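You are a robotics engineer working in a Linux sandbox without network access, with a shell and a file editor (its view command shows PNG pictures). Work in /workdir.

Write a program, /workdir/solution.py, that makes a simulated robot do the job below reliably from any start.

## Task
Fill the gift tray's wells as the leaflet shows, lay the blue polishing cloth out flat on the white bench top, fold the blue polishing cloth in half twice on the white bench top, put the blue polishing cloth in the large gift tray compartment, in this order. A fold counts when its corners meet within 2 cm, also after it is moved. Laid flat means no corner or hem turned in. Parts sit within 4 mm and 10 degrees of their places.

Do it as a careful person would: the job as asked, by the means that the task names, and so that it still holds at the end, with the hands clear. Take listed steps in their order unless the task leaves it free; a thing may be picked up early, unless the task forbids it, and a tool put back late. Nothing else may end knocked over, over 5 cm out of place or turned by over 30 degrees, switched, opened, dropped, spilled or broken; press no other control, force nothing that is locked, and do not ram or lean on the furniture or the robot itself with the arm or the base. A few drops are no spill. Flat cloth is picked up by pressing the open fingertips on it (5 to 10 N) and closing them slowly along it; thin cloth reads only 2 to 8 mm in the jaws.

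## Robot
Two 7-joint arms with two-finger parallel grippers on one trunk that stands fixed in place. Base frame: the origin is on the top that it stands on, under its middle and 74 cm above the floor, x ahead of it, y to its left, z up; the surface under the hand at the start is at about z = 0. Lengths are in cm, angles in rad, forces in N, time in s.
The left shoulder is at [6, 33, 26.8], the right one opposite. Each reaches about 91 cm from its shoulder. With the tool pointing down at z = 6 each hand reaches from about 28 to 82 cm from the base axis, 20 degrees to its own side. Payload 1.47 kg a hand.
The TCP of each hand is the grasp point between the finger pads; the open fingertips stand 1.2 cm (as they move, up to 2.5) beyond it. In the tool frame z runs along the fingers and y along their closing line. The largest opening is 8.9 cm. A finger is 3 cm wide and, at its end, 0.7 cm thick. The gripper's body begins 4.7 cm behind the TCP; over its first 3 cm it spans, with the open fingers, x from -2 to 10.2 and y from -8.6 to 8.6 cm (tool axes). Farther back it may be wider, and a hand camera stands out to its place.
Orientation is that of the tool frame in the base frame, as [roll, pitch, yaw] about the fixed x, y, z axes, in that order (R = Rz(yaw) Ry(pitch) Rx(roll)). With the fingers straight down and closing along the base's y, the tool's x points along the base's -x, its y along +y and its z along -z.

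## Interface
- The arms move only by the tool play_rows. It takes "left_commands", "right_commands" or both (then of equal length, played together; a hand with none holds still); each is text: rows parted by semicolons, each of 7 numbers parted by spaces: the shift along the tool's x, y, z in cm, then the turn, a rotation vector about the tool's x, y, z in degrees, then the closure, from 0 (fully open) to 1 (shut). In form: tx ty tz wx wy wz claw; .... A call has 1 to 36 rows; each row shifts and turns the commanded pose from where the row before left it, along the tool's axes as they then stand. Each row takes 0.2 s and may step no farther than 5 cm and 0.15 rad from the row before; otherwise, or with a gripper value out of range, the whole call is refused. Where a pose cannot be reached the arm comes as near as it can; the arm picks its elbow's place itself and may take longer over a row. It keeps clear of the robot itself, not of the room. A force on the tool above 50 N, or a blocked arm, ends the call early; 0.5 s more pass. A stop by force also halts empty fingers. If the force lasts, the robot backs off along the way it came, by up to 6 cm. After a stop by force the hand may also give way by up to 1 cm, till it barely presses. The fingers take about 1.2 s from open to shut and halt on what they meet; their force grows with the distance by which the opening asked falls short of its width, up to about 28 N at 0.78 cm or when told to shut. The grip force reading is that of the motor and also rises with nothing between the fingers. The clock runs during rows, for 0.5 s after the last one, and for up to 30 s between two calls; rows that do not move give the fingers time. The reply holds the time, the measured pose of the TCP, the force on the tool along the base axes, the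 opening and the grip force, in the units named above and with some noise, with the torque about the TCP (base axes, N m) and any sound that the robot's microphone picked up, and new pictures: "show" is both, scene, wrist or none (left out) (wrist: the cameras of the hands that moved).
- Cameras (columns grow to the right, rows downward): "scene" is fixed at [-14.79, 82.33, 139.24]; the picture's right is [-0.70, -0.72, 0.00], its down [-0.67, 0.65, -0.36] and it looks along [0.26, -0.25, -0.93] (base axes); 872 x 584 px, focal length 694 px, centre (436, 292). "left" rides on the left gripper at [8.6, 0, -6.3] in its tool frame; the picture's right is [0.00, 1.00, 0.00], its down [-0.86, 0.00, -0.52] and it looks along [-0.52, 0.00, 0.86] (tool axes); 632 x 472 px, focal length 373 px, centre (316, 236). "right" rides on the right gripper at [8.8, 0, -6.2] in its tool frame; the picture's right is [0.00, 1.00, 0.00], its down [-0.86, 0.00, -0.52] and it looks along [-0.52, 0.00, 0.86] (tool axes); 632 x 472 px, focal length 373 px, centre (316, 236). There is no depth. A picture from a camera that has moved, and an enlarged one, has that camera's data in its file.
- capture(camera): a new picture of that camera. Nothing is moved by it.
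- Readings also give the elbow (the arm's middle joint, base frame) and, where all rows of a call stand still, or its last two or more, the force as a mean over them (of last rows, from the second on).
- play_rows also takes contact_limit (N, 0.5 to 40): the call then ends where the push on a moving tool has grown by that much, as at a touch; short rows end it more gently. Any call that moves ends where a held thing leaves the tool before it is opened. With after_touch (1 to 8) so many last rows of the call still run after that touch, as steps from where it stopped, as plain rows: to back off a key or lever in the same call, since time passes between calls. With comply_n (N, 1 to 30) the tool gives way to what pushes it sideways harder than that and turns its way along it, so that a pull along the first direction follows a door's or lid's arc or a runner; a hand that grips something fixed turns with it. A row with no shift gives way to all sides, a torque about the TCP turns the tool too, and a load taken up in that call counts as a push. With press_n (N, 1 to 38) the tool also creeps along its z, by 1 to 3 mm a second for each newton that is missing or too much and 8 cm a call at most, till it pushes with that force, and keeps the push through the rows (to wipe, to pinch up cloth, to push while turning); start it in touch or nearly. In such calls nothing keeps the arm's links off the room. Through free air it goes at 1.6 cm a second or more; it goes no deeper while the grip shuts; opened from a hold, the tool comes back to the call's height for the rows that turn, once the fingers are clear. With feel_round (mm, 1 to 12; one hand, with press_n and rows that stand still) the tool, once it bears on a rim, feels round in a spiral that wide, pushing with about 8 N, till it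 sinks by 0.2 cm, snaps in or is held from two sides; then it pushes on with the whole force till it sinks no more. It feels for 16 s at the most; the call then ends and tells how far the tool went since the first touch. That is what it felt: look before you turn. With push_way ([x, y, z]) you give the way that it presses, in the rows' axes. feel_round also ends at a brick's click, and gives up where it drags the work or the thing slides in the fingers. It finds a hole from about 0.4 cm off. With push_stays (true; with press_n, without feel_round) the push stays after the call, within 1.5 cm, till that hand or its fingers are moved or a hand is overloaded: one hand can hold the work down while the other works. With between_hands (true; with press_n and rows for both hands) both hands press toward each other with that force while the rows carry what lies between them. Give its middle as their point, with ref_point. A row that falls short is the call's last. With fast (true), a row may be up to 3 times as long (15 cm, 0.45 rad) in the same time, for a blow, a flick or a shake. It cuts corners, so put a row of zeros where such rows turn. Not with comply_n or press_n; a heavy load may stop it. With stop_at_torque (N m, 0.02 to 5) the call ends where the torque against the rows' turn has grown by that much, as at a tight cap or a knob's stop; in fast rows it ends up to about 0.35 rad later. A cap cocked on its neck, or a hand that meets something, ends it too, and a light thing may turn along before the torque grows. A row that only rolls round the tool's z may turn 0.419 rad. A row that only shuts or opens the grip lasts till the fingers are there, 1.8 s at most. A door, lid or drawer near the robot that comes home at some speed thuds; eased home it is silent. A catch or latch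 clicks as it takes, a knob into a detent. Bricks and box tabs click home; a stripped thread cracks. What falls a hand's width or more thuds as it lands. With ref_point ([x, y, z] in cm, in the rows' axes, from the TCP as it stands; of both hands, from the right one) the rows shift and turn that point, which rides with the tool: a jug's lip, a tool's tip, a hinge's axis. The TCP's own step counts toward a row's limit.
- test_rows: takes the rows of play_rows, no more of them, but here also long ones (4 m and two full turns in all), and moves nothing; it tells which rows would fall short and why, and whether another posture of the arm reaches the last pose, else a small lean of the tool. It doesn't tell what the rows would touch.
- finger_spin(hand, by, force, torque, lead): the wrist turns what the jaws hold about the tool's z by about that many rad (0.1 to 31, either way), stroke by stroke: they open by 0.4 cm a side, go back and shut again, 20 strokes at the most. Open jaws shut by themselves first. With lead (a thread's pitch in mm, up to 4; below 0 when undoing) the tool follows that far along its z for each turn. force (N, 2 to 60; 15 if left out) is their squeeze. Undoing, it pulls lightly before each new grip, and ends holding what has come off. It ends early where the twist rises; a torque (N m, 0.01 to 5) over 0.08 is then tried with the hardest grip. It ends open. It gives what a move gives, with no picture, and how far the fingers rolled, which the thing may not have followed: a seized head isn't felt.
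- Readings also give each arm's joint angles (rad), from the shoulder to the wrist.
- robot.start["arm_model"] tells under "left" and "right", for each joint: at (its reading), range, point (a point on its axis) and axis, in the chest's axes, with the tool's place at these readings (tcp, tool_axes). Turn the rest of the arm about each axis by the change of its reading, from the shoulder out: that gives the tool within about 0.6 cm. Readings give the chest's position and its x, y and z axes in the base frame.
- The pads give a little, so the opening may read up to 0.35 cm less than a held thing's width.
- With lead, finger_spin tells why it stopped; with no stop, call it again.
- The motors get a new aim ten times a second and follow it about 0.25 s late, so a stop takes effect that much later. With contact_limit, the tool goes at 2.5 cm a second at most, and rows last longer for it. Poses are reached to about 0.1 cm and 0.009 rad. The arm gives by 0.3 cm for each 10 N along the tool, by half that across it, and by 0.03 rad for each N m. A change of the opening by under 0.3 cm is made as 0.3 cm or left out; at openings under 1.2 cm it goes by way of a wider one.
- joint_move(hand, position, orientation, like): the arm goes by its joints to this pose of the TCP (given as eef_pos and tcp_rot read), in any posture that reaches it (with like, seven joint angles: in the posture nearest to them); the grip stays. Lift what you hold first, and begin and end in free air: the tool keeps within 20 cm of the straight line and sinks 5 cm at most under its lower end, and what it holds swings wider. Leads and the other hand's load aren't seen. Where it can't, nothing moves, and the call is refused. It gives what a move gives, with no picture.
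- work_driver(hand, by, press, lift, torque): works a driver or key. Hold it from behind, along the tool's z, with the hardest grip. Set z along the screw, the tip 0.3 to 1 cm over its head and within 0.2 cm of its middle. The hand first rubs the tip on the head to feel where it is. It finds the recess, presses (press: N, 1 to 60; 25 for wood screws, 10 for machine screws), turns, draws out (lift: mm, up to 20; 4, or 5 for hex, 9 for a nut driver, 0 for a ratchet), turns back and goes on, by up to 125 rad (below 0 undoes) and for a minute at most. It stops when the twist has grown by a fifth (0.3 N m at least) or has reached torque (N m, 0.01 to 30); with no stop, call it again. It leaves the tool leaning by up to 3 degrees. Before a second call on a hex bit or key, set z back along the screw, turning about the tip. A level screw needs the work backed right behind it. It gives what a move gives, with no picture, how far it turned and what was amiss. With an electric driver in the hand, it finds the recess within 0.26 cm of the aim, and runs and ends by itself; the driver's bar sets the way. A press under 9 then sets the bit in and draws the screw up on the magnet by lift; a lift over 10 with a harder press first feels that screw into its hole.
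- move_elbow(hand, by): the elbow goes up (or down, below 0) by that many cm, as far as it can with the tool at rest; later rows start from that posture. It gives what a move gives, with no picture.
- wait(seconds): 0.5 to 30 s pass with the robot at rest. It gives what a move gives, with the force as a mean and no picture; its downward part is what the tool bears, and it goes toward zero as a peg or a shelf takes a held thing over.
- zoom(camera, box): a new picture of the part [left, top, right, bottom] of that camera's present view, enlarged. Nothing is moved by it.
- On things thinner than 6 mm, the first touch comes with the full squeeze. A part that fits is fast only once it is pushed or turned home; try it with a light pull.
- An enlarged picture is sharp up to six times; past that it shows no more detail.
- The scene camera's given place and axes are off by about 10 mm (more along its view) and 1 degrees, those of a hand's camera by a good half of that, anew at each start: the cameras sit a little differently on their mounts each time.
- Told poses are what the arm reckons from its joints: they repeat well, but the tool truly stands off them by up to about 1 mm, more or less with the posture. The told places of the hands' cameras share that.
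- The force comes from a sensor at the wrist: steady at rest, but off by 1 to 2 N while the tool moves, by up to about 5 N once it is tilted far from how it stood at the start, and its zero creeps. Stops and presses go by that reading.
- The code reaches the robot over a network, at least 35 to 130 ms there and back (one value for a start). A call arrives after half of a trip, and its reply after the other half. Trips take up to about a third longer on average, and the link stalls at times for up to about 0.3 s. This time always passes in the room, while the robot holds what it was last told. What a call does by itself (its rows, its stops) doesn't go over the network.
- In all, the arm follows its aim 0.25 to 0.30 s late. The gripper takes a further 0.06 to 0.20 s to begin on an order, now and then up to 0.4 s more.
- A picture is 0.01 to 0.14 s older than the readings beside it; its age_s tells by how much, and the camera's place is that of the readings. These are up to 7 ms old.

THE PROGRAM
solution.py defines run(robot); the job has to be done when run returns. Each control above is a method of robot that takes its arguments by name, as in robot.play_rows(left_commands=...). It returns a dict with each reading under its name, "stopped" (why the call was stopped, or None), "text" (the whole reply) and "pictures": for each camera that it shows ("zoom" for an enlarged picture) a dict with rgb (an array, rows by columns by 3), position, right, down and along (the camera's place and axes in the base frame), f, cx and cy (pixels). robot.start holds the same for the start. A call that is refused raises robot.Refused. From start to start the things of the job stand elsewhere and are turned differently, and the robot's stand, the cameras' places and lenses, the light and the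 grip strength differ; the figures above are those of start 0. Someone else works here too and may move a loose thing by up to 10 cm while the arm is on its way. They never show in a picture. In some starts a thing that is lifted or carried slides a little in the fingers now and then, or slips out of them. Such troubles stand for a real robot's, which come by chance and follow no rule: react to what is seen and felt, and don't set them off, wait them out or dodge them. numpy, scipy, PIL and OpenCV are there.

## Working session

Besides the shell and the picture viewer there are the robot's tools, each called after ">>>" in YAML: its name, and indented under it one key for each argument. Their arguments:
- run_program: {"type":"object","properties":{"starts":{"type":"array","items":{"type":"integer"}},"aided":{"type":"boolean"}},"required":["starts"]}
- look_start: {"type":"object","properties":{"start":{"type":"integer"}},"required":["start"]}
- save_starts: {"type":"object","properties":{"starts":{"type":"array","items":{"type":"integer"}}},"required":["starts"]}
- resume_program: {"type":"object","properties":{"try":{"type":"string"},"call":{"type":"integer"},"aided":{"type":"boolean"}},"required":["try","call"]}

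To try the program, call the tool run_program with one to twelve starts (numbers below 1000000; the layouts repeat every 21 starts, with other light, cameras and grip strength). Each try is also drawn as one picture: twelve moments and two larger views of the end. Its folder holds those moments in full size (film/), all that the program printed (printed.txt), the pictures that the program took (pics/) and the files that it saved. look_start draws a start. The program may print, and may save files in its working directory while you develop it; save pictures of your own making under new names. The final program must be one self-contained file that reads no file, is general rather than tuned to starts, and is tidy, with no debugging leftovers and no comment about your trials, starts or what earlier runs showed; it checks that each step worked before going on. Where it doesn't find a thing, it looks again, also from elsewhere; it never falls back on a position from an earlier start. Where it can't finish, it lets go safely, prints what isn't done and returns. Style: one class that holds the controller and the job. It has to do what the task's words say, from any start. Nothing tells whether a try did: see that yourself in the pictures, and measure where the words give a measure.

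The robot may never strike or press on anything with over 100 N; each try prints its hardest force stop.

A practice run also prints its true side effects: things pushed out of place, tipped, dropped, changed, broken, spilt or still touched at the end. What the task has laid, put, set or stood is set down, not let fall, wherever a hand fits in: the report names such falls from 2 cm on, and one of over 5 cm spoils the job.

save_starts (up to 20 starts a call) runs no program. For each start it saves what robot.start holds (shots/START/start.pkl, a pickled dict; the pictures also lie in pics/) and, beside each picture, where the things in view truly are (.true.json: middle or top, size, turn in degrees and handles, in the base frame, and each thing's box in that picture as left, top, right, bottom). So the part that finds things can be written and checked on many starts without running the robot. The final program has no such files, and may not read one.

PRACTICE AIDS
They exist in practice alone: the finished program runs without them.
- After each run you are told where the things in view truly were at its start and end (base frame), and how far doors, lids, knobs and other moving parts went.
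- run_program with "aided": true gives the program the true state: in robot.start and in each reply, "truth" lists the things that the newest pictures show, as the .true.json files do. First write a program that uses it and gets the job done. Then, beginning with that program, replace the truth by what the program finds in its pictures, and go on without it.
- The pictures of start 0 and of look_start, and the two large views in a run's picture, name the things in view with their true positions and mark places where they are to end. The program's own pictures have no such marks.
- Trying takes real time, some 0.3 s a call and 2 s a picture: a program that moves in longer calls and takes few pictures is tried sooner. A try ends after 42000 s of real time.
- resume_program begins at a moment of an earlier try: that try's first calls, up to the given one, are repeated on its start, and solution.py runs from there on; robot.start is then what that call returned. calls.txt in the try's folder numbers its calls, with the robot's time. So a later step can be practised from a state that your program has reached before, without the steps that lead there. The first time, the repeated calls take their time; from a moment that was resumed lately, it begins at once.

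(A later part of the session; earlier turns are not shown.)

>>> run_program:
  starts: [0,1,3,4,5,6,7,14]
  aided: true

```text
start 0: the program ran to its end; ended at 6 s after 4 calls; force stops 0; side effects: none; picture: runs/076_start0/film.png
truly, at the start (base frame, cm): gift tray middle [23.1, 80.3, 1.1], turned -88.0 degrees; napkin ring middle [45.9, 43.6, 1.4], turned -110.0 degrees; thimble middle [36.8, 26.2, 1.4], turned -66.0 degrees; napkin ring middle [30.1, 62.7, 1.4], turned -126.0 degrees; pill pot middle [29.4, 32.3, 1.6], turned -116.0 degrees; polish phial middle [34.5, 46.4, 2.6], turned -54.0 degrees; brooch mount middle [10.3, 95.4, 1.3], turned -62.0 degrees; blue polishing cloth middle [19.5, 44.7, 1.6], its own corners [[13.7, 49.4, 0.1], [9.6, 43.4, 1.0], [29.2, 41.0, 0.1], [22.7, 53.4, 0.1]], 26% lying open; white bench top top [29.6, 19.2, 0.0], turned -90.0 degrees; large gift tray compartment top [16.8, 80.1, 0.4], turned -88.0 degrees; yellow t-shirt middle [19.9, -7.1, 3.2], its own corners (two of the hem, then the upper outer ends) [[12.0, -7.5, 0.1], [19.2, -6.7, 0.1], [24.8, -16.9, 0.1], [14.4, 0.6, 0.1]], the middle of its top edge [28.3, -9.3, 0.5], 20% lying open
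truly, at the end (base frame, cm): gift tray middle [23.1, 80.3, 1.1], turned -88.0 degrees; napkin ring middle [45.9, 43.6, 1.4], turned -110.0 degrees; thimble middle [36.8, 26.2, 1.4], turned -66.0 degrees; napkin ring middle [30.1, 62.7, 1.4], turned -126.0 degrees; pill pot middle [29.4, 32.3, 1.6], turned -116.0 degrees; polish phial middle [34.5, 46.4, 2.6], turned -54.0 degrees; brooch mount middle [10.3, 95.4, 1.3], turned -62.0 degrees; blue polishing cloth middle [19.5, 44.7, 1.6], its own corners [[13.7, 49.4, 0.1], [9.6, 43.4, 1.0], [29.2, 41.0, 0.1], [22.7, 53.4, 0.1]], 26% lying open; large gift tray compartment top [16.8, 80.1, 0.4], turned -88.0 degrees; yellow t-shirt middle [19.9, -7.1, 3.2], its own corners (two of the hem, then the upper outer ends) [[12.0, -7.5, 0.1], [19.2, -6.7, 0.1], [24.8, -16.9, 0.1], [14.4, 0.6, 0.1]], the middle of its top edge [28.3, -9.3, 0.5], 20% lying open
FAIL AttributeError("Can't get local object 'run.<locals>.fill'")

start 1: the program ran to its end; ended at 6 s after 4 calls; force stops 0; side effects: none; picture: runs/076_start1/film.png
truly, at the start (base frame, cm): gift tray middle [14.2, 76.0, 1.1], turned -89.0 degrees; napkin ring middle [31.1, 48.4, 1.4], turned -72.0 degrees; thimble middle [28.2, 27.5, 1.4], turned -91.0 degrees; napkin ring middle [27.9, 58.0, 1.4], turned -84.0 degrees; pill pot middle [35.2, 41.5, 1.6], turned -100.0 degrees; polish phial middle [37.7, 49.7, 2.6], turned -80.0 degrees; brooch mount middle [17.9, 93.6, 1.3], turned -98.0 degrees; blue polishing cloth middle [19.5, 44.7, 1.6], its own corners [[13.6, 49.4, 0.1], [9.6, 43.4, 1.0], [29.2, 41.0, 0.1], [22.7, 53.4, 0.1]], 26% lying open; white bench top top [29.6, 19.2, 0.0], turned -90.0 degrees; large gift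 tray compartment top [8.0, 75.9, 0.4], turned -89.0 degrees; yellow t-shirt middle [19.9, -7.1, 3.2], its own corners (two of the hem, then the upper outer ends) [[12.0, -7.5, 0.1], [19.2, -6.7, 0.1], [24.8, -16.9, 0.1], [14.4, 0.6, 0.1]], the middle of its top edge [28.3, -9.3, 0.5], 20% lying open
truly, at the end (base frame, cm): gift tray middle [14.2, 76.0, 1.1], turned -89.0 degrees; napkin ring middle [31.1, 48.4, 1.4], turned -72.0 degrees; thimble middle [28.2, 27.5, 1.4], turned -91.0 degrees; napkin ring middle [27.9, 58.0, 1.4], turned -84.0 degrees; pill pot middle [35.2, 41.5, 1.6], turned -100.0 degrees; polish phial middle [37.7, 49.7, 2.6], turned -80.0 degrees; brooch mount middle [17.9, 93.6, 1.3], turned -98.0 degrees; blue polishing cloth middle [19.5, 44.7, 1.6], its own corners [[13.6, 49.4, 0.1], [9.6, 43.4, 1.0], [29.2, 41.0, 0.1], [22.7, 53.4, 0.1]], 26% lying open; white bench top top [29.6, 19.2, 0.0], turned -90.0 degrees; large gift tray compartment top [8.0, 75.9, 0.4], turned -89.0 degrees; yellow t-shirt middle [19.9, -7.1, 3.2], its own corners (two of the hem, then the upper outer ends) [[12.0, -7.5, 0.1], [19.2, -6.7, 0.1], [24.8, -16.9, 0.1], [14.4, 0.6, 0.1]], the middle of its top edge [28.3, -9.3, 0.5], 20% lying open
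FAIL AttributeError("Can't get local object 'run.<locals>.fill'")

start 3: the program ran to its end; ended at 6 s after 4 calls; force stops 0; side effects: none; picture: runs/076_start3/film.png
truly, at the start (base frame, cm): gift tray middle [24.7, 80.4, 1.1], turned -92.0 degrees; napkin ring middle [38.3, 51.7, 1.4], turned -97.0 degrees; thimble middle [38.3, 28.3, 1.4], turned -91.0 degrees; napkin ring middle [34.8, 64.2, 1.4], turned -72.0 degrees; pill pot middle [27.7, 32.5, 1.6], turned -110.0 degrees; polish phial middle [28.1, 52.6, 2.6], turned -91.0 degrees; brooch mount middle [4.1, 95.1, 1.3], turned -110.0 degrees; blue polishing cloth middle [19.5, 44.7, 1.6], its own corners [[13.6, 49.4, 0.1], [9.6, 43.4, 1.0], [29.2, 41.0, 0.1], [22.7, 53.4, 0.1]], 26% lying open; white bench top top [29.6, 19.2, 0.0], turned -90.0 degrees; large gift tray compartment top [18.5, 80.6, 0.4], turned -92.0 degrees; yellow t-shirt middle [19.9, -7.1, 3.2], its own corners (two of the hem, then the upper outer ends) [[12.0, -7.5, 0.1], [19.2, -6.7, 0.1], [24.8, -16.9, 0.1], [14.4, 0.6, 0.1]], the middle of its top edge [28.3, -9.3, 0.5], 20% lying open
truly, at the end (base frame, cm): gift tray middle [24.7, 80.4, 1.1], turned -92.0 degrees; napkin ring middle [38.3, 51.7, 1.4], turned -97.0 degrees; thimble middle [38.3, 28.3, 1.4], turned -91.0 degrees; napkin ring middle [34.8, 64.2, 1.4], turned -72.0 degrees; pill pot middle [27.7, 32.5, 1.6], turned -110.0 degrees; polish phial middle [28.1, 52.6, 2.6], turned -91.0 degrees; brooch mount middle [4.1, 95.1, 1.3], turned -110.0 degrees; blue polishing cloth middle [19.5, 44.7, 1.6], its own corners [[13.6, 49.4, 0.1], [9.6, 43.4, 1.0], [29.2, 41.0, 0.1], [22.7, 53.4, 0.1]], 26% lying open; white bench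 top top [29.6, 19.2, 0.0], turned -90.0 degrees; large gift tray compartment top [18.5, 80.6, 0.4], turned -92.0 degrees; yellow t-shirt middle [19.9, -7.1, 3.2], its own corners (two of the hem, then the upper outer ends) [[12.0, -7.5, 0.1], [19.2, -6.7, 0.1], [24.8, -16.9, 0.1], [14.4, 0.6, 0.1]], the middle of its top edge [28.3, -9.3, 0.5], 20% lying open
FAIL AttributeError("Can't get local object 'run.<locals>.fill'")

start 4: the program ran to its end; ended at 6 s after 4 calls; force stops 0; side effects: none; picture: runs/076_start4/film.png
truly, at the start (base frame, cm): gift tray middle [17.0, 79.8, 1.1], turned -86.0 degrees; napkin ring middle [31.5, 54.1, 1.4], turned -62.0 degrees; thimble middle [26.7, 22.9, 1.4], turned -83.0 degrees; napkin ring middle [27.5, 64.3, 1.4], turned -63.0 degrees; pill pot middle [44.6, 34.2, 1.6], turned -109.0 degrees; polish phial middle [37.8, 55.9, 2.6], turned -105.0 degrees; brooch mount middle [9.8, 95.5, 1.3], turned -82.0 degrees; blue polishing cloth middle [19.5, 44.7, 1.6], its own corners [[13.7, 49.4, 0.1], [9.6, 43.4, 1.0], [29.2, 41.0, 0.1], [22.7, 53.4, 0.1]], 26% lying open; white bench top top [29.6, 19.2, 0.0], turned -90.0 degrees; large gift tray compartment top [10.7, 79.3, 0.4], turned -86.0 degrees; yellow t-shirt middle [19.9, -7.1, 3.2], its own corners (two of the hem, then the upper outer ends) [[12.0, -7.5, 0.1], [19.2, -6.7, 0.1], [24.8, -16.9, 0.1], [14.4, 0.6, 0.1]], the middle of its top edge [28.3, -9.3, 0.5], 20% lying open
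truly, at the end (base frame, cm): gift tray middle [17.0, 79.8, 1.1], turned -86.0 degrees; napkin ring middle [31.5, 54.1, 1.4], turned -62.0 degrees; thimble middle [26.7, 22.9, 1.4], turned -83.0 degrees; napkin ring middle [27.5, 64.3, 1.4], turned -63.0 degrees; pill pot middle [44.6, 34.2, 1.6], turned -109.0 degrees; polish phial middle [37.8, 55.9, 2.6], turned -105.0 degrees; brooch mount middle [9.8, 95.5, 1.3], turned -82.0 degrees; blue polishing cloth middle [19.5, 44.7, 1.6], its own corners [[13.7, 49.4, 0.1], [9.6, 43.4, 1.0], [29.2, 41.0, 0.1], [22.7, 53.4, 0.1]], 26% lying open; white bench top top [29.6, 19.2, 0.0], turned -90.0 degrees; large gift tray compartment top [10.7, 79.3, 0.4], turned -86.0 degrees; yellow t-shirt middle [19.9, -7.1, 3.2], its own corners (two of the hem, then the upper outer ends) [[12.0, -7.5, 0.1], [19.2, -6.7, 0.1], [24.8, -16.9, 0.1], [14.4, 0.6, 0.1]], the middle of its top edge [28.3, -9.3, 0.5], 20% lying open
FAIL AttributeError("Can't get local object 'run.<locals>.fill'")

start 5: the program ran to its end; ended at 6 s after 4 calls; force stops 0; side effects: none; picture: runs/076_start5/film.png
truly, at the start (base frame, cm): gift tray middle [13.6, 73.7, 1.1], turned -96.0 degrees; napkin ring middle [33.0, 42.6, 1.4], turned -74.0 degrees; thimble middle [39.7, 36.6, 1.4], turned -113.0 degrees; napkin ring middle [36.8, 64.6, 1.4], turned -93.0 degrees; pill pot middle [42.6, 31.7, 1.6], turned -91.0 degrees; polish phial middle [36.3, 50.4, 2.6], turned -119.0 degrees; brooch mount middle [20.8, 93.0, 1.3], turned -80.0 degrees; blue polishing cloth middle [19.5, 44.7, 1.6], its own corners [[13.7, 49.4, 0.1], [9.6, 43.4, 1.0], [29.2, 41.0, 0.1], [22.7, 53.4, 0.1]], 26% lying open; white bench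 top top [29.6, 19.2, 0.0], turned -90.0 degrees; large gift tray compartment top [7.4, 74.4, 0.4], turned -96.0 degrees; yellow t-shirt middle [19.9, -7.1, 3.2], its own corners (two of the hem, then the upper outer ends) [[12.0, -7.5, 0.1], [19.2, -6.7, 0.1], [24.8, -16.9, 0.1], [14.4, 0.6, 0.1]], the middle of its top edge [28.3, -9.3, 0.5], 20% lying open
truly, at the end (base frame, cm): gift tray middle [13.6, 73.7, 1.1], turned -96.0 degrees; napkin ring middle [33.0, 42.6, 1.4], turned -74.0 degrees; thimble middle [39.7, 36.6, 1.4], turned -113.0 degrees; napkin ring middle [36.8, 64.6, 1.4], turned -93.0 degrees; pill pot middle [42.6, 31.7, 1.6], turned -91.0 degrees; polish phial middle [36.3, 50.4, 2.6], turned -119.0 degrees; brooch mount middle [20.8, 93.0, 1.3], turned -80.0 degrees; blue polishing cloth middle [19.5, 44.7, 1.6], its own corners [[13.7, 49.4, 0.1], [9.6, 43.4, 1.0], [29.2, 41.0, 0.1], [22.7, 53.4, 0.1]], 26% lying open; large gift tray compartment top [7.4, 74.4, 0.4], turned -96.0 degrees; yellow t-shirt middle [19.9, -7.1, 3.2], its own corners (two of the hem, then the upper outer ends) [[12.0, -7.5, 0.1], [19.2, -6.7, 0.1], [24.8, -16.9, 0.1], [14.4, 0.6, 0.1]], the middle of its top edge [28.3, -9.3, 0.5], 20% lying open
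FAIL AttributeError("Can't get local object 'run.<locals>.fill'")

start 6: the program ran to its end; ended at 6 s after 4 calls; force stops 0; side effects: none; picture: runs/076_start6/film.png
truly, at the start (base frame, cm): gift tray middle [14.4, 67.2, 1.1], turned -78.0 degrees; napkin ring middle [37.0, 52.8, 1.4], turned -93.0 degrees; thimble middle [31.0, 26.9, 1.4], turned -69.0 degrees; napkin ring middle [36.8, 63.3, 1.4], turned -87.0 degrees; pill pot middle [43.8, 41.3, 1.6], turned -58.0 degrees; polish phial middle [31.4, 50.9, 2.6], turned -102.0 degrees; brooch mount middle [2.7, 91.4, 1.3], turned -71.0 degrees; blue polishing cloth middle [19.5, 44.7, 1.6], its own corners [[13.6, 49.4, 0.1], [9.6, 43.4, 1.0], [29.2, 41.0, 0.1], [22.7, 53.4, 0.1]], 26% lying open; white bench top top [29.6, 19.2, 0.0], turned -90.0 degrees; large gift tray compartment top [8.3, 65.9, 0.4], turned -78.0 degrees; yellow t-shirt middle [19.9, -7.1, 3.2], its own corners (two of the hem, then the upper outer ends) [[12.0, -7.5, 0.1], [19.2, -6.7, 0.1], [24.8, -16.9, 0.1], [14.4, 0.6, 0.1]], the middle of its top edge [28.3, -9.3, 0.5], 20% lying open; leaflet middle [51.3, 68.9, 13.3], turned -90.0 degrees
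truly, at the end (base frame, cm): gift tray middle [14.4, 67.2, 1.1], turned -78.0 degrees; napkin ring middle [37.0, 52.8, 1.4], turned -93.0 degrees; thimble middle [31.0, 26.9, 1.4], turned -69.0 degrees; napkin ring middle [36.8, 63.3, 1.4], turned -87.0 degrees; pill pot middle [43.8, 41.3, 1.6], turned -58.0 degrees; polish phial middle [31.4, 50.9, 2.6], turned -102.0 degrees; brooch mount middle [2.7, 91.4, 1.3], turned -71.0 degrees; blue polishing cloth middle [19.5, 44.7, 1.6], its own corners [[13.6, 49.4, 0.1], [9.6, 43.4, 1.0], [29.2, 41.0, 0.1], [22.7, 53.4, 0.1]], 26% lying open; white bench top top [29.6, 19.2, 0.0], turned -90.0 degrees; large gift tray compartment top [8.3, 65.9, 0.4], turned -78.0 degrees; yellow t-shirt middle [19.9, -7.1, 3.2], its own corners (two of the hem, then the upper outer ends) [[12.0, -7.5, 0.1], [19.2, -6.7, 0.1], [24.8, -16.9, 0.1], [14.4, 0.6, 0.1]], the middle of its top edge [28.3, -9.3, 0.5], 20% lying open; leaflet middle [51.3, 68.9, 13.3], turned -90.0 degrees
FAIL AttributeError("Can't get local object 'run.<locals>.fill'")

start 7: the program ran to its end; ended at 6 s after 4 calls; force stops 0; side effects: none; picture: runs/076_start7/film.png
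truly, at the start (base frame, cm): gift tray middle [20.7, 79.8, 1.1], turned -89.0 degrees; napkin ring middle [35.0, 50.7, 1.4], turned -63.0 degrees; thimble middle [33.5, 27.1, 1.4], turned -67.0 degrees; napkin ring middle [31.0, 58.5, 1.4], turned -74.0 degrees; pill pot middle [44.1, 35.2, 1.6], turned -71.0 degrees; polish phial middle [38.5, 59.9, 2.6], turned -85.0 degrees; brooch mount middle [5.3, 96.3, 1.3], turned -58.0 degrees; blue polishing cloth middle [19.5, 44.7, 1.6], its own corners [[13.7, 49.4, 0.1], [9.6, 43.4, 1.0], [29.2, 41.0, 0.1], [22.7, 53.4, 0.1]], 26% lying open; white bench top top [29.6, 19.2, 0.0], turned -90.0 degrees; large gift tray compartment top [14.4, 79.7, 0.4], turned -89.0 degrees; yellow t-shirt middle [19.9, -7.1, 3.2], its own corners (two of the hem, then the upper outer ends) [[12.0, -7.5, 0.1], [19.2, -6.7, 0.1], [24.8, -16.9, 0.1], [14.4, 0.6, 0.1]], the middle of its top edge [28.3, -9.3, 0.5], 20% lying open
truly, at the end (base frame, cm): gift tray middle [20.7, 79.8, 1.1], turned -89.0 degrees; napkin ring middle [35.0, 50.7, 1.4], turned -63.0 degrees; thimble middle [33.5, 27.1, 1.4], turned -67.0 degrees; napkin ring middle [31.0, 58.5, 1.4], turned -74.0 degrees; pill pot middle [44.1, 35.2, 1.6], turned -71.0 degrees; polish phial middle [38.5, 59.9, 2.6], turned -85.0 degrees; brooch mount middle [5.3, 96.3, 1.3], turned -58.0 degrees; blue polishing cloth middle [19.5, 44.7, 1.6], its own corners [[13.7, 49.4, 0.1], [9.6, 43.4, 1.0], [29.2, 41.0, 0.1], [22.7, 53.4, 0.1]], 26% lying open; white bench top top [29.6, 19.2, 0.0], turned -90.0 degrees; large gift tray compartment top [14.4, 79.7, 0.4], turned -89.0 degrees; yellow t-shirt middle [19.9, -7.1, 3.2], its own corners (two of the hem, then the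 upper outer ends) [[12.0, -7.5, 0.1], [19.2, -6.7, 0.1], [24.8, -16.9, 0.1], [14.4, 0.6, 0.1]], the middle of its top edge [28.3, -9.3, 0.5], 20% lying open
FAIL AttributeError("Can't get local object 'run.<locals>.fill'")

start 14: the program ran to its end; ended at 6 s after 4 calls; force stops 0; side effects: none; picture: runs/076_start14/film.png
truly, at the start (base frame, cm): gift tray middle [14.9, 71.1, 1.1], turned -92.0 degrees; napkin ring middle [36.1, 49.4, 1.4], turned -109.0 degrees; thimble middle [30.4, 24.3, 1.4], turned -89.0 degrees; napkin ring middle [36.3, 67.4, 1.4], turned -83.0 degrees; pill pot middle [30.4, 31.7, 1.6], turned -124.0 degrees; polish phial middle [35.7, 58.0, 2.6], turned -80.0 degrees; brooch mount middle [3.9, 86.7, 1.3], turned -104.0 degrees; blue polishing cloth middle [19.5, 44.7, 1.6], its own corners [[13.7, 49.4, 0.1], [9.6, 43.4, 1.0], [29.2, 41.0, 0.1], [22.7, 53.4, 0.1]], 26% lying open; white bench top top [29.6, 19.2, 0.0], turned -90.0 degrees; large gift tray compartment top [8.7, 71.3, 0.4], turned -92.0 degrees; yellow t-shirt middle [19.9, -7.1, 3.2], its own corners (two of the hem, then the upper outer ends) [[12.0, -7.5, 0.1], [19.2, -6.7, 0.1], [24.8, -16.9, 0.1], [14.4, 0.6, 0.1]], the middle of its top edge [28.3, -9.3, 0.5], 20% lying open
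truly, at the end (base frame, cm): gift tray middle [14.9, 71.1, 1.1], turned -92.0 degrees; napkin ring middle [36.1, 49.4, 1.4], turned -109.0 degrees; thimble middle [30.4, 24.3, 1.4], turned -89.0 degrees; napkin ring middle [36.3, 67.4, 1.4], turned -83.0 degrees; pill pot middle [30.4, 31.7, 1.6], turned -124.0 degrees; polish phial middle [35.7, 58.0, 2.6], turned -80.0 degrees; brooch mount middle [3.9, 86.7, 1.3], turned -104.0 degrees; blue polishing cloth middle [19.5, 44.7, 1.6], its own corners [[13.7, 49.4, 0.1], [9.6, 43.4, 1.0], [29.2, 41.0, 0.1], [22.7, 53.4, 0.1]], 26% lying open; white bench top top [29.6, 19.2, 0.0], turned -90.0 degrees; large gift tray compartment top [8.7, 71.3, 0.4], turned -92.0 degrees; yellow t-shirt middle [19.9, -7.1, 3.2], its own corners (two of the hem, then the upper outer ends) [[12.0, -7.5, 0.1], [19.2, -6.7, 0.1], [24.8, -16.9, 0.1], [14.4, 0.6, 0.1]], the middle of its top edge [28.3, -9.3, 0.5], 20% lying open
FAIL AttributeError("Can't get local object 'run.<locals>.fill'")
```

```bash
cd /workdir && cat dev/e39.py && cat mk.sh && wc -l src/*.py && cat src/80_job.py && cat src/70_fold.py
```

```text
SAG=-0.3; SAG2=0.3; SPREAD_ROUNDS=9; CLOTH_TRIES=1
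@guarded
def run(robot):
    s, j = begin(robot); j.clutter = {}
    trace('hang', 'bite'); watch('fold_away>steer', 'fold_across>slip_off', 'fold_across>steer', 'lay_in_tray>move')
    f = j.fill_wells
    def fill(): f(); LOG('FILLED', j.filled)
    j.fill_wells = fill
    j.work(); print('DONE')
cat src/[0-8]*.py dev/dbg.py "$@" > solution.py; python3 -m py_compile solution.py
   72 src/00_head.py
  120 src/10_geom.py
  250 src/20_vis.py
  197 src/30_core.py
   87 src/40_look.py
  212 src/50_parts.py
  213 src/60_cloth.py
  109 src/70_fold.py
   42 src/80_job.py
 1302 total

    # ------------------------------------------------------------------ the job

    def pack_cloth(self):
        """One go at the cloth's three steps, each checked by eye."""
        self.done = 1
        frame = self.spread_cloth()
        self.done = 2
        self.fold_away(frame)
        self.stand_back()
        near, far = self.slide_to_edge(self.see_folded(1, LANE[2] - 90))
        self.fold_across(near, far)
        frame = self.see_folded(2, 0, far - [5, 0])
        self.done = 3
        self.lay_in_tray(self.slide_to_edge(frame)[0])
        frame = self.see_folded(2, self.tray[2], self.on_tray(COMPARTMENT))
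        if length(frame.middle - self.on_tray(COMPARTMENT)) > 3.5:
            raise RuntimeError("the cloth doesn't lie within the compartment")
        self.done = 4

    def work(self):
        self.find_bearings()
        self.fill_wells()
        self.go_home(LEFT)
        del self.clutter["cloth"]
        for _ in range(CLOTH_TRIES - 1):
            with suppress(RuntimeError):
                return self.pack_cloth()
        self.pack_cloth()

    def run(self):
        """Do the job; where it can't be finished, let go safely and tell what isn't done."""
        try:
            self.work()
        except (RuntimeError, self.robot.Refused) as trouble:
            print(f"Stopped, because {trouble}. Not done: {'; '.join(STEPS[self.done:])}.")
            with suppress(RuntimeError, self.robot.Refused):
                self.stand_back()


def run(robot):
    GiftPacker(robot).run()

    # ------------------------------------------------------------------ folding and stowing the cloth

    def fold_away(self, frame):
        """Lay the two near corners on the far ones."""
        tips = {hand: SimpleNamespace(xy=xy, inward=frame.heading - 45 * SIDE[hand]) for hand, xy in zip(SIDE, frame.corners[:1:-1])}
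        if not self.bite(tips, {hand: tip.inward - 90 for hand, tip in tips.items()}):
            raise RuntimeError("the cloth's corners couldn't be taken")
        arc = [(0.06, 2.2, 0), (0.26, 6, 0), (0.5, 7.5, 8), (0.78, 5, 10), (1, 2.2, 3)]
        way, arcs = toward(frame.heading), []
        for (hand, tip), goal in zip(tips.items(), frame.corners):
            start = self.tips(hand)
            held = start[:2] - tip.xy
            change = pose_at(goal + held - (2 * held @ way + SAG) * way - start[:2], 0, 90 * SIDE[hand])
            arcs.append([pose_at(start, z, start[3], -back * way) + share * change for share, z, back in arc])
        self.steer(SIDE, np.swapaxes(arcs, 0, 1), 1.8)
        self.lay_edge({hand: frame.heading + 45 * SIDE[hand] for hand in SIDE}, 0.25)

    def slide(self, *places):
        """Press on the folded cloth and slide it through places of [x, y, heading of its leading side]."""
        def pressing(x, y, lead):
            lean = np.interp(length([x, y] - SHOULDER[LEFT][:2]), [15, 28], [25, 0])
            return tip_pose((x, y), 0.3 + 1.5 * np.sin(np.radians(lean)), lead - 270, lean * toward(lead - 90), 5.0)

        flat = self.steps([pose_at(place, 0, place[2]) for place in [*places[:1] * 3, *places]], 2.0, 5.0)
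        path = np.array([pressing(*pose[[0, 1, 3]]) for pose in flat])
        if self.margin({LEFT: path}, 5.0) < -0.7:
            raise RuntimeError("no room to slide the cloth")
        self.travel(LEFT, shifted(path[0], z=2.0), 5.0)
        self.lower(LEFT, path[0][2] - 0.6, 3, 0.25)
        self.play({LEFT: shifted(path, z=self.pose(LEFT)[2] - path[0][2])}, press_n=4)
        self.lift_off([LEFT])

    def see_folded(self, folds, about, xy=None):
        """The frame of the cloth, which should lie folded so many times, lengthwise along about this heading."""
        frame = frame_of(self.see_cloth(first=[] if xy is None else [pose_at(np.add(xy, [0, 7]), 32, -90, (0, -10))]), about)
        if frame.stray > 2.5 or abs(frame.sides - CLOTH_SIDE / np.array([2, folds, 2, folds])).max() > 2.5:
            raise RuntimeError("the cloth isn't folded neatly")
        return frame

    def slide_to_edge(self, frame):
        """Slide the folded cloth between the arm's foot and the tray, till its frame's near side overhangs the bench.

        Gives the middles of that side and of the opposite one.
        """
        foot = SHOULDER[LEFT][1] + 6.3
        y = min(foot + 11.0, (foot + min(self.on_tray([-16.25, -10.0])[1], self.on_tray([-5.0, -10.0])[1])) / 2)
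        size = frame.sides[1::2].mean()
        for _ in range(5):
            far, way = frame.corners[:2].mean(0), toward(frame.heading)
            spot, goal = np.r_[far - (size - 7) * way, frame.heading + 180], [FRONT_EDGE_X - OVERHANG + 7, y, 180]
            if (abs(spot - goal) < [0.5, 1.5, 4]).all():
                return far - size * way, far
            places = [[31, 34, 110], [22, y - 6, 140], [17, y - 2, 165], [13, y, 180]] if spot[0] > 32 else [goal]
            self.slide(spot, *places)
            frame = self.see_folded(round(CLOTH_SIDE / size), 0, (places[-1][0] + size / 2 - 4, y))
        raise RuntimeError("the cloth couldn't be slid to the edge")

    def take_overhang(self, y):
        """Grip the overhanging cloth by its faces."""
        def beside(out, z, lean):
            return tip_pose((FRONT_EDGE_X - out, y), z, -90, (-lean, 0))

        self.travel(LEFT, beside(7.5, 8, 60), 6.0)
        self.move(LEFT, beside(7.5, 1.0, 78))
        self.play({LEFT: self.steps([self.pose(LEFT), beside(0.7, 0.1, 78)], 1.0)}, contact_limit=4)
        self.grip(LEFT, 0.0, 6)
        self.grip(LEFT, 0.0, 2)
        if not self.holds_cloth([LEFT]):
            self.move(LEFT, beside(7.5, 1.0, 78), beside(7.5, 8, 60), opening=6.0)
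            raise RuntimeError("the overhanging cloth couldn't be gripped")

    def fold_across(self, near, far):
        """Lay the doubled cloth's overhanging end on its other end."""
        self.take_overhang(near[1])
        start = self.tips(LEFT)[:2]
        change = far + (start - near) * [-1, 1] - [SAG2, 0] - start
        arc = [(0.06, 3.5, -60), (0.24, 8, -35), (0.5, 9.5, -5), (0.76, 7.5, 20), (0.94, 3.8, 38), (1, 1.6, 45)]
        self.steer([LEFT], [[pose_at(start + share * change, z, -90, (lean, 1.5 * z - 2))] for share, z, lean in arc], 1.8)
        self.slip_off(toward(0), 1.0)
        self.pat(far + [[-1.8, 0], [-1.8, 5.2]])

    def slip_off(self, out, rise):
        """Open the leaning hand a little, and draw its lower finger out from under the cloth."""
        pose = self.pose(LEFT)
        across = axes_of(pose)[:, 1]
        freed = pose + np.r_[0.9 * np.sign(across[2]) * across, 0, 0, 0]
        self.follow({LEFT: self.steps([pose, pose, freed, freed, shifted(freed, 3.2 * out, rise), shifted(freed, 4.2 * out, 5.5)], 0.7)}, 1.8)

    def pat(self, places):
        """Press the folded cloth's layers together at these places."""
        for xy in places:
            above = tip_pose(xy, 5.0, -90)
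            self.travel(LEFT, above, 1.3)
            self.lower(LEFT, above[2] - 4.7, 3, 0.3)
            self.move(LEFT, above)

    def lay_in_tray(self, near):
        """Lift the cloth by its overhanging back, and draw it down into the compartment with its edges trailing."""
        self.take_overhang(near[1])
        self.move(LEFT, tip_pose((-3.4, near[1]), 6, -90, (-55, 0)), tip_pose((-1, near[1] + 3), 14, -90, (-20, 10)),
                  pose_at((0, 62), 21, -90), step=2.5)
        middle, out = self.on_tray(COMPARTMENT), toward(self.tray[2] + 180)
        arc = [(-8, 18.5, 0), (-8.5, 13.5, 0), (-5, 12.3, 5), (-1, 11, 20), (3, 8, 35), (5.4, 4.5, 38), (6, 2, 38)]
        way = [tip_pose(middle + along * out, z, self.tray[2] - 90, lean * out) for along, z, lean in arc]
        self.move(LEFT, way[0])
        self.move(LEFT, *way[1:], step=1.5)
        self.slip_off(out, 3.0)
        self.pat(self.on_tray(COMPARTMENT + [[-6.3, -4], [-6.3, 4], [4, 5.2]]))
```

```bash
cd /workdir && cat dev/dbg.py && cat s.sh l.sh dev/ed.py
```

```text
import pickle as _pk, time as _tm, sys as _sys, traceback as _tb
np.set_printoptions(precision=2, suppress=True, linewidth=200)
_log = open('log.txt', 'w')
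def LOG(*a): print(*a, file=_log, flush=True)
class Spy:
    def __init__(s, robot):
        s.r = robot; s.start = robot.start; s.Refused = robot.Refused; s.n = 0; s.st = dict(robot.start); s.truth = robot.start.get('truth'); s.t0 = _tm.time(); s.job = None
    def __getattr__(s, name):
        f = getattr(s.r, name)
        def call(**k):
            who = '>'.join(x.name for x in _tb.extract_stack()[-7:-1] if x.name not in ('g', 'play', 'follow', 'run', '<module>', 'main', '_run_module_as_main', '_run_code', '<lambda>', '<listcomp>'))
            r = f(**k); s.n += 1
            s.truth = r.get('truth', s.truth)
            if name in ('capture', 'zoom'):
                pic = list(r['pictures'].values())[0]
                _pk.dump({**{a: b for a, b in pic.items() if a != 'rgb'}, 'cam': k['camera'], 'truth': s.truth, 'who': who, 'job': {a: b for a, b in vars(s.job).items() if a not in ('robot', 'now')} if s.job else None,
                          'png': cv2.imencode('.png', pic['rgb'])[1], 'st': {a: b for a, b in s.st.items() if a not in ('pictures', 'truth')}}, open(f'c{s.n:03d}.pkl', 'wb'))
                LOG(f'#{s.n} cap {k["camera"]} {who}')
                if 'see_cloth' in who: s.cloth()
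            else:
                s.st.update(r)
                hands = [h for h in ('left', 'right') if h+'_commands' in k or k.get('hand') == h]
                for h in hands:
                    LOG(f"#{s.n} [{_tm.time()-s.t0:.0f}s t={s.st['t']:.0f}] {who} {h[0]} {pose_of(s.st[h+'_eef_pos'], Rotation.from_euler('xyz', s.st[h+'_tcp_rot']).as_matrix())} z={s.st[h+'_eef_pos'][2]} F={np.array(s.st[h+'_contact_force'])} M={np.array(s.st[h+'_moment'])*100} w={s.st[h+"_width"]},g={s.st[h+'_grip_force']} q3,7={s.st[h+'_joint angles'][2]:.1f},{s.st[h+'_joint angles'][6]:.1f}")
                for l in r['text'].split('\n'):
                    if not l.startswith(('t:', 'left_', 'right_', 'chest', 'head pan', 'stops so', 'hardest', 'truth')) and ('joints allow' not in l or 'out of reach' in l) and 'push on the' not in l and 'as much as was asked' not in l: LOG('    !!', l.replace("out of reach, approached as far as the arm can", "OOR")[:250])
            return r
        return call
    def things(s, name): return [t for t in s.truth or [] if name in t['name']]
    def cloth(s):
        for t in s.things('polishing cloth'): LOG('CLOTH', t['own_corners'], 'open', t['lies_open'], 'top', t['top_z']); return np.array(t['own_corners'])
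def begin(robot):
    spy = Spy(robot); j = GiftPacker(spy); spy.job = j
    for h in SHOULDER:
        if robot.start[h+'_grip_force'] > 5: j.opening[h] = 0.0
    j.clutter['shirt'] = [(20, -8, 11, 11)]
    return spy, j
def trace(*names):
    def wrapm(name):
        f = getattr(GiftPacker, name)
        def g(*a, **k):
            r = f(*a, **k)
            def fmt(v):
                if isinstance(v, SimpleNamespace): return '{'+' '.join(f'{a}={fmt(b)}' for a, b in vars(v).items() if np.size(b) < 13)+'}'
                if isinstance(v, (list, tuple)): return '['+' '.join(map(fmt, v))+']'
                return f'{v:.2f}' if isinstance(v, (float, np.floating)) else str(v).replace('\n', '')
            LOG('   =', name, fmt(r), a[0].tray if name in ('track_tray', 'calibrate') else '')
            return r
        setattr(GiftPacker, name, g)
    for n in names: wrapm(n)
def guarded(f):
    def run(robot):
        try: f(robot)
        except Exception as e: LOG('FAIL', _tb.format_exc()); print('FAIL', repr(e))
    return run
def snap(*names):
    def wrapm(name):
        f = getattr(GiftPacker, name)
        def g(j, hands, *a, **k):
            r = f(j, hands, *a, **k)
            for h in hands: j.robot.capture(camera=h)
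            return r
        setattr(GiftPacker, name, g)
    for n in names: wrapm(n)
def watch(*names):
    play = GiftPacker.play
    def g(j, paths, *a, **k):
        r = play(j, paths, *a, **k); st = [x.name for x in _tb.extract_stack()]
        if any(all(p in st for p in n.split('>')) for n in names) and 'travel' not in st and 'touch_down' not in st:
            for h in paths: j.robot.capture(camera=h)
            j.robot.cloth()
        return r
    g.__code__ = g.__code__.replace(co_name='g'); GiftPacker.play = g
_fo = frame_of
def frame_of(cloth, *a):
    f = _fo(cloth, *a); LOG('FRAME area %.2f' % (cloth.area/28.4**2), 'mid', f.middle, 'h %.0f' % f.heading, 'sides', f.sides, 'skew %.1f stray %.1f' % (f.skew, f.stray), 'ang', [round(t.angle) for t in corners_of(cloth, *a)]); return f
class suppress:
    def __init__(s, *e): s.e = e
    def __enter__(s): pass
    def __exit__(s, t, e, tb):
        if t and issubclass(t, s.e): LOG('    !! SUPPRESSED', e, [x.name for x in _tb.extract_tb(tb)]); return True
def short(j, f):
    C = j.robot.cloth(); out = []
    for c in f.corners:
        i = length(C[:,:2]-c).argmin(); out.append('c%d %.1f z%.1f' % (i, (c-C[i,:2]) @ unit(c-f.middle), C[i,2]))
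    LOG('SHORT', ' | '.join(out))
for d in $(ls -d runs/$1 | sort -t t -k3 -n); do echo "== ${d#runs/}"; sed -n '/FILLED/,$p' $d/log.txt | grep -E "${2:-FRAME|= (hang|bite F)|!!|Error}" | sed -E 's/([0-9]\.[0-9])[0-9]([] ])/\1\2/g' | tr -s ' ' | cut -c1-150; done
R=runs/${2:-x}; [ -d $R ] || R=$(ls -dt runs/${2:-}*/ | head -1); grep -E "${1:-.}" $R/log.txt | sed -E 's/ z=[^ ]* F=/ F=/; s/M=.* w=/w=/; s/ \[[0-9]+s t=[0-9]+\]//; s/[a-z_>]*>([a-z_]+>[a-z_]+ )/\1/; /^#/s/([0-9]\.[0-9])[0-9]([] ])/\1\2/g; s/,g=.*//' | tr -s ' ' | cut -c1-170
def ed(p, *pairs):
    p='/workdir/src/'+p+'.py'; s=open(p).read()
    for a,b in zip(pairs[::2],pairs[1::2]):
        assert s.count(a)==1, (p,a,s.count(a))
        s=s.replace(a,b)
    open(p,'w').write(s)
```

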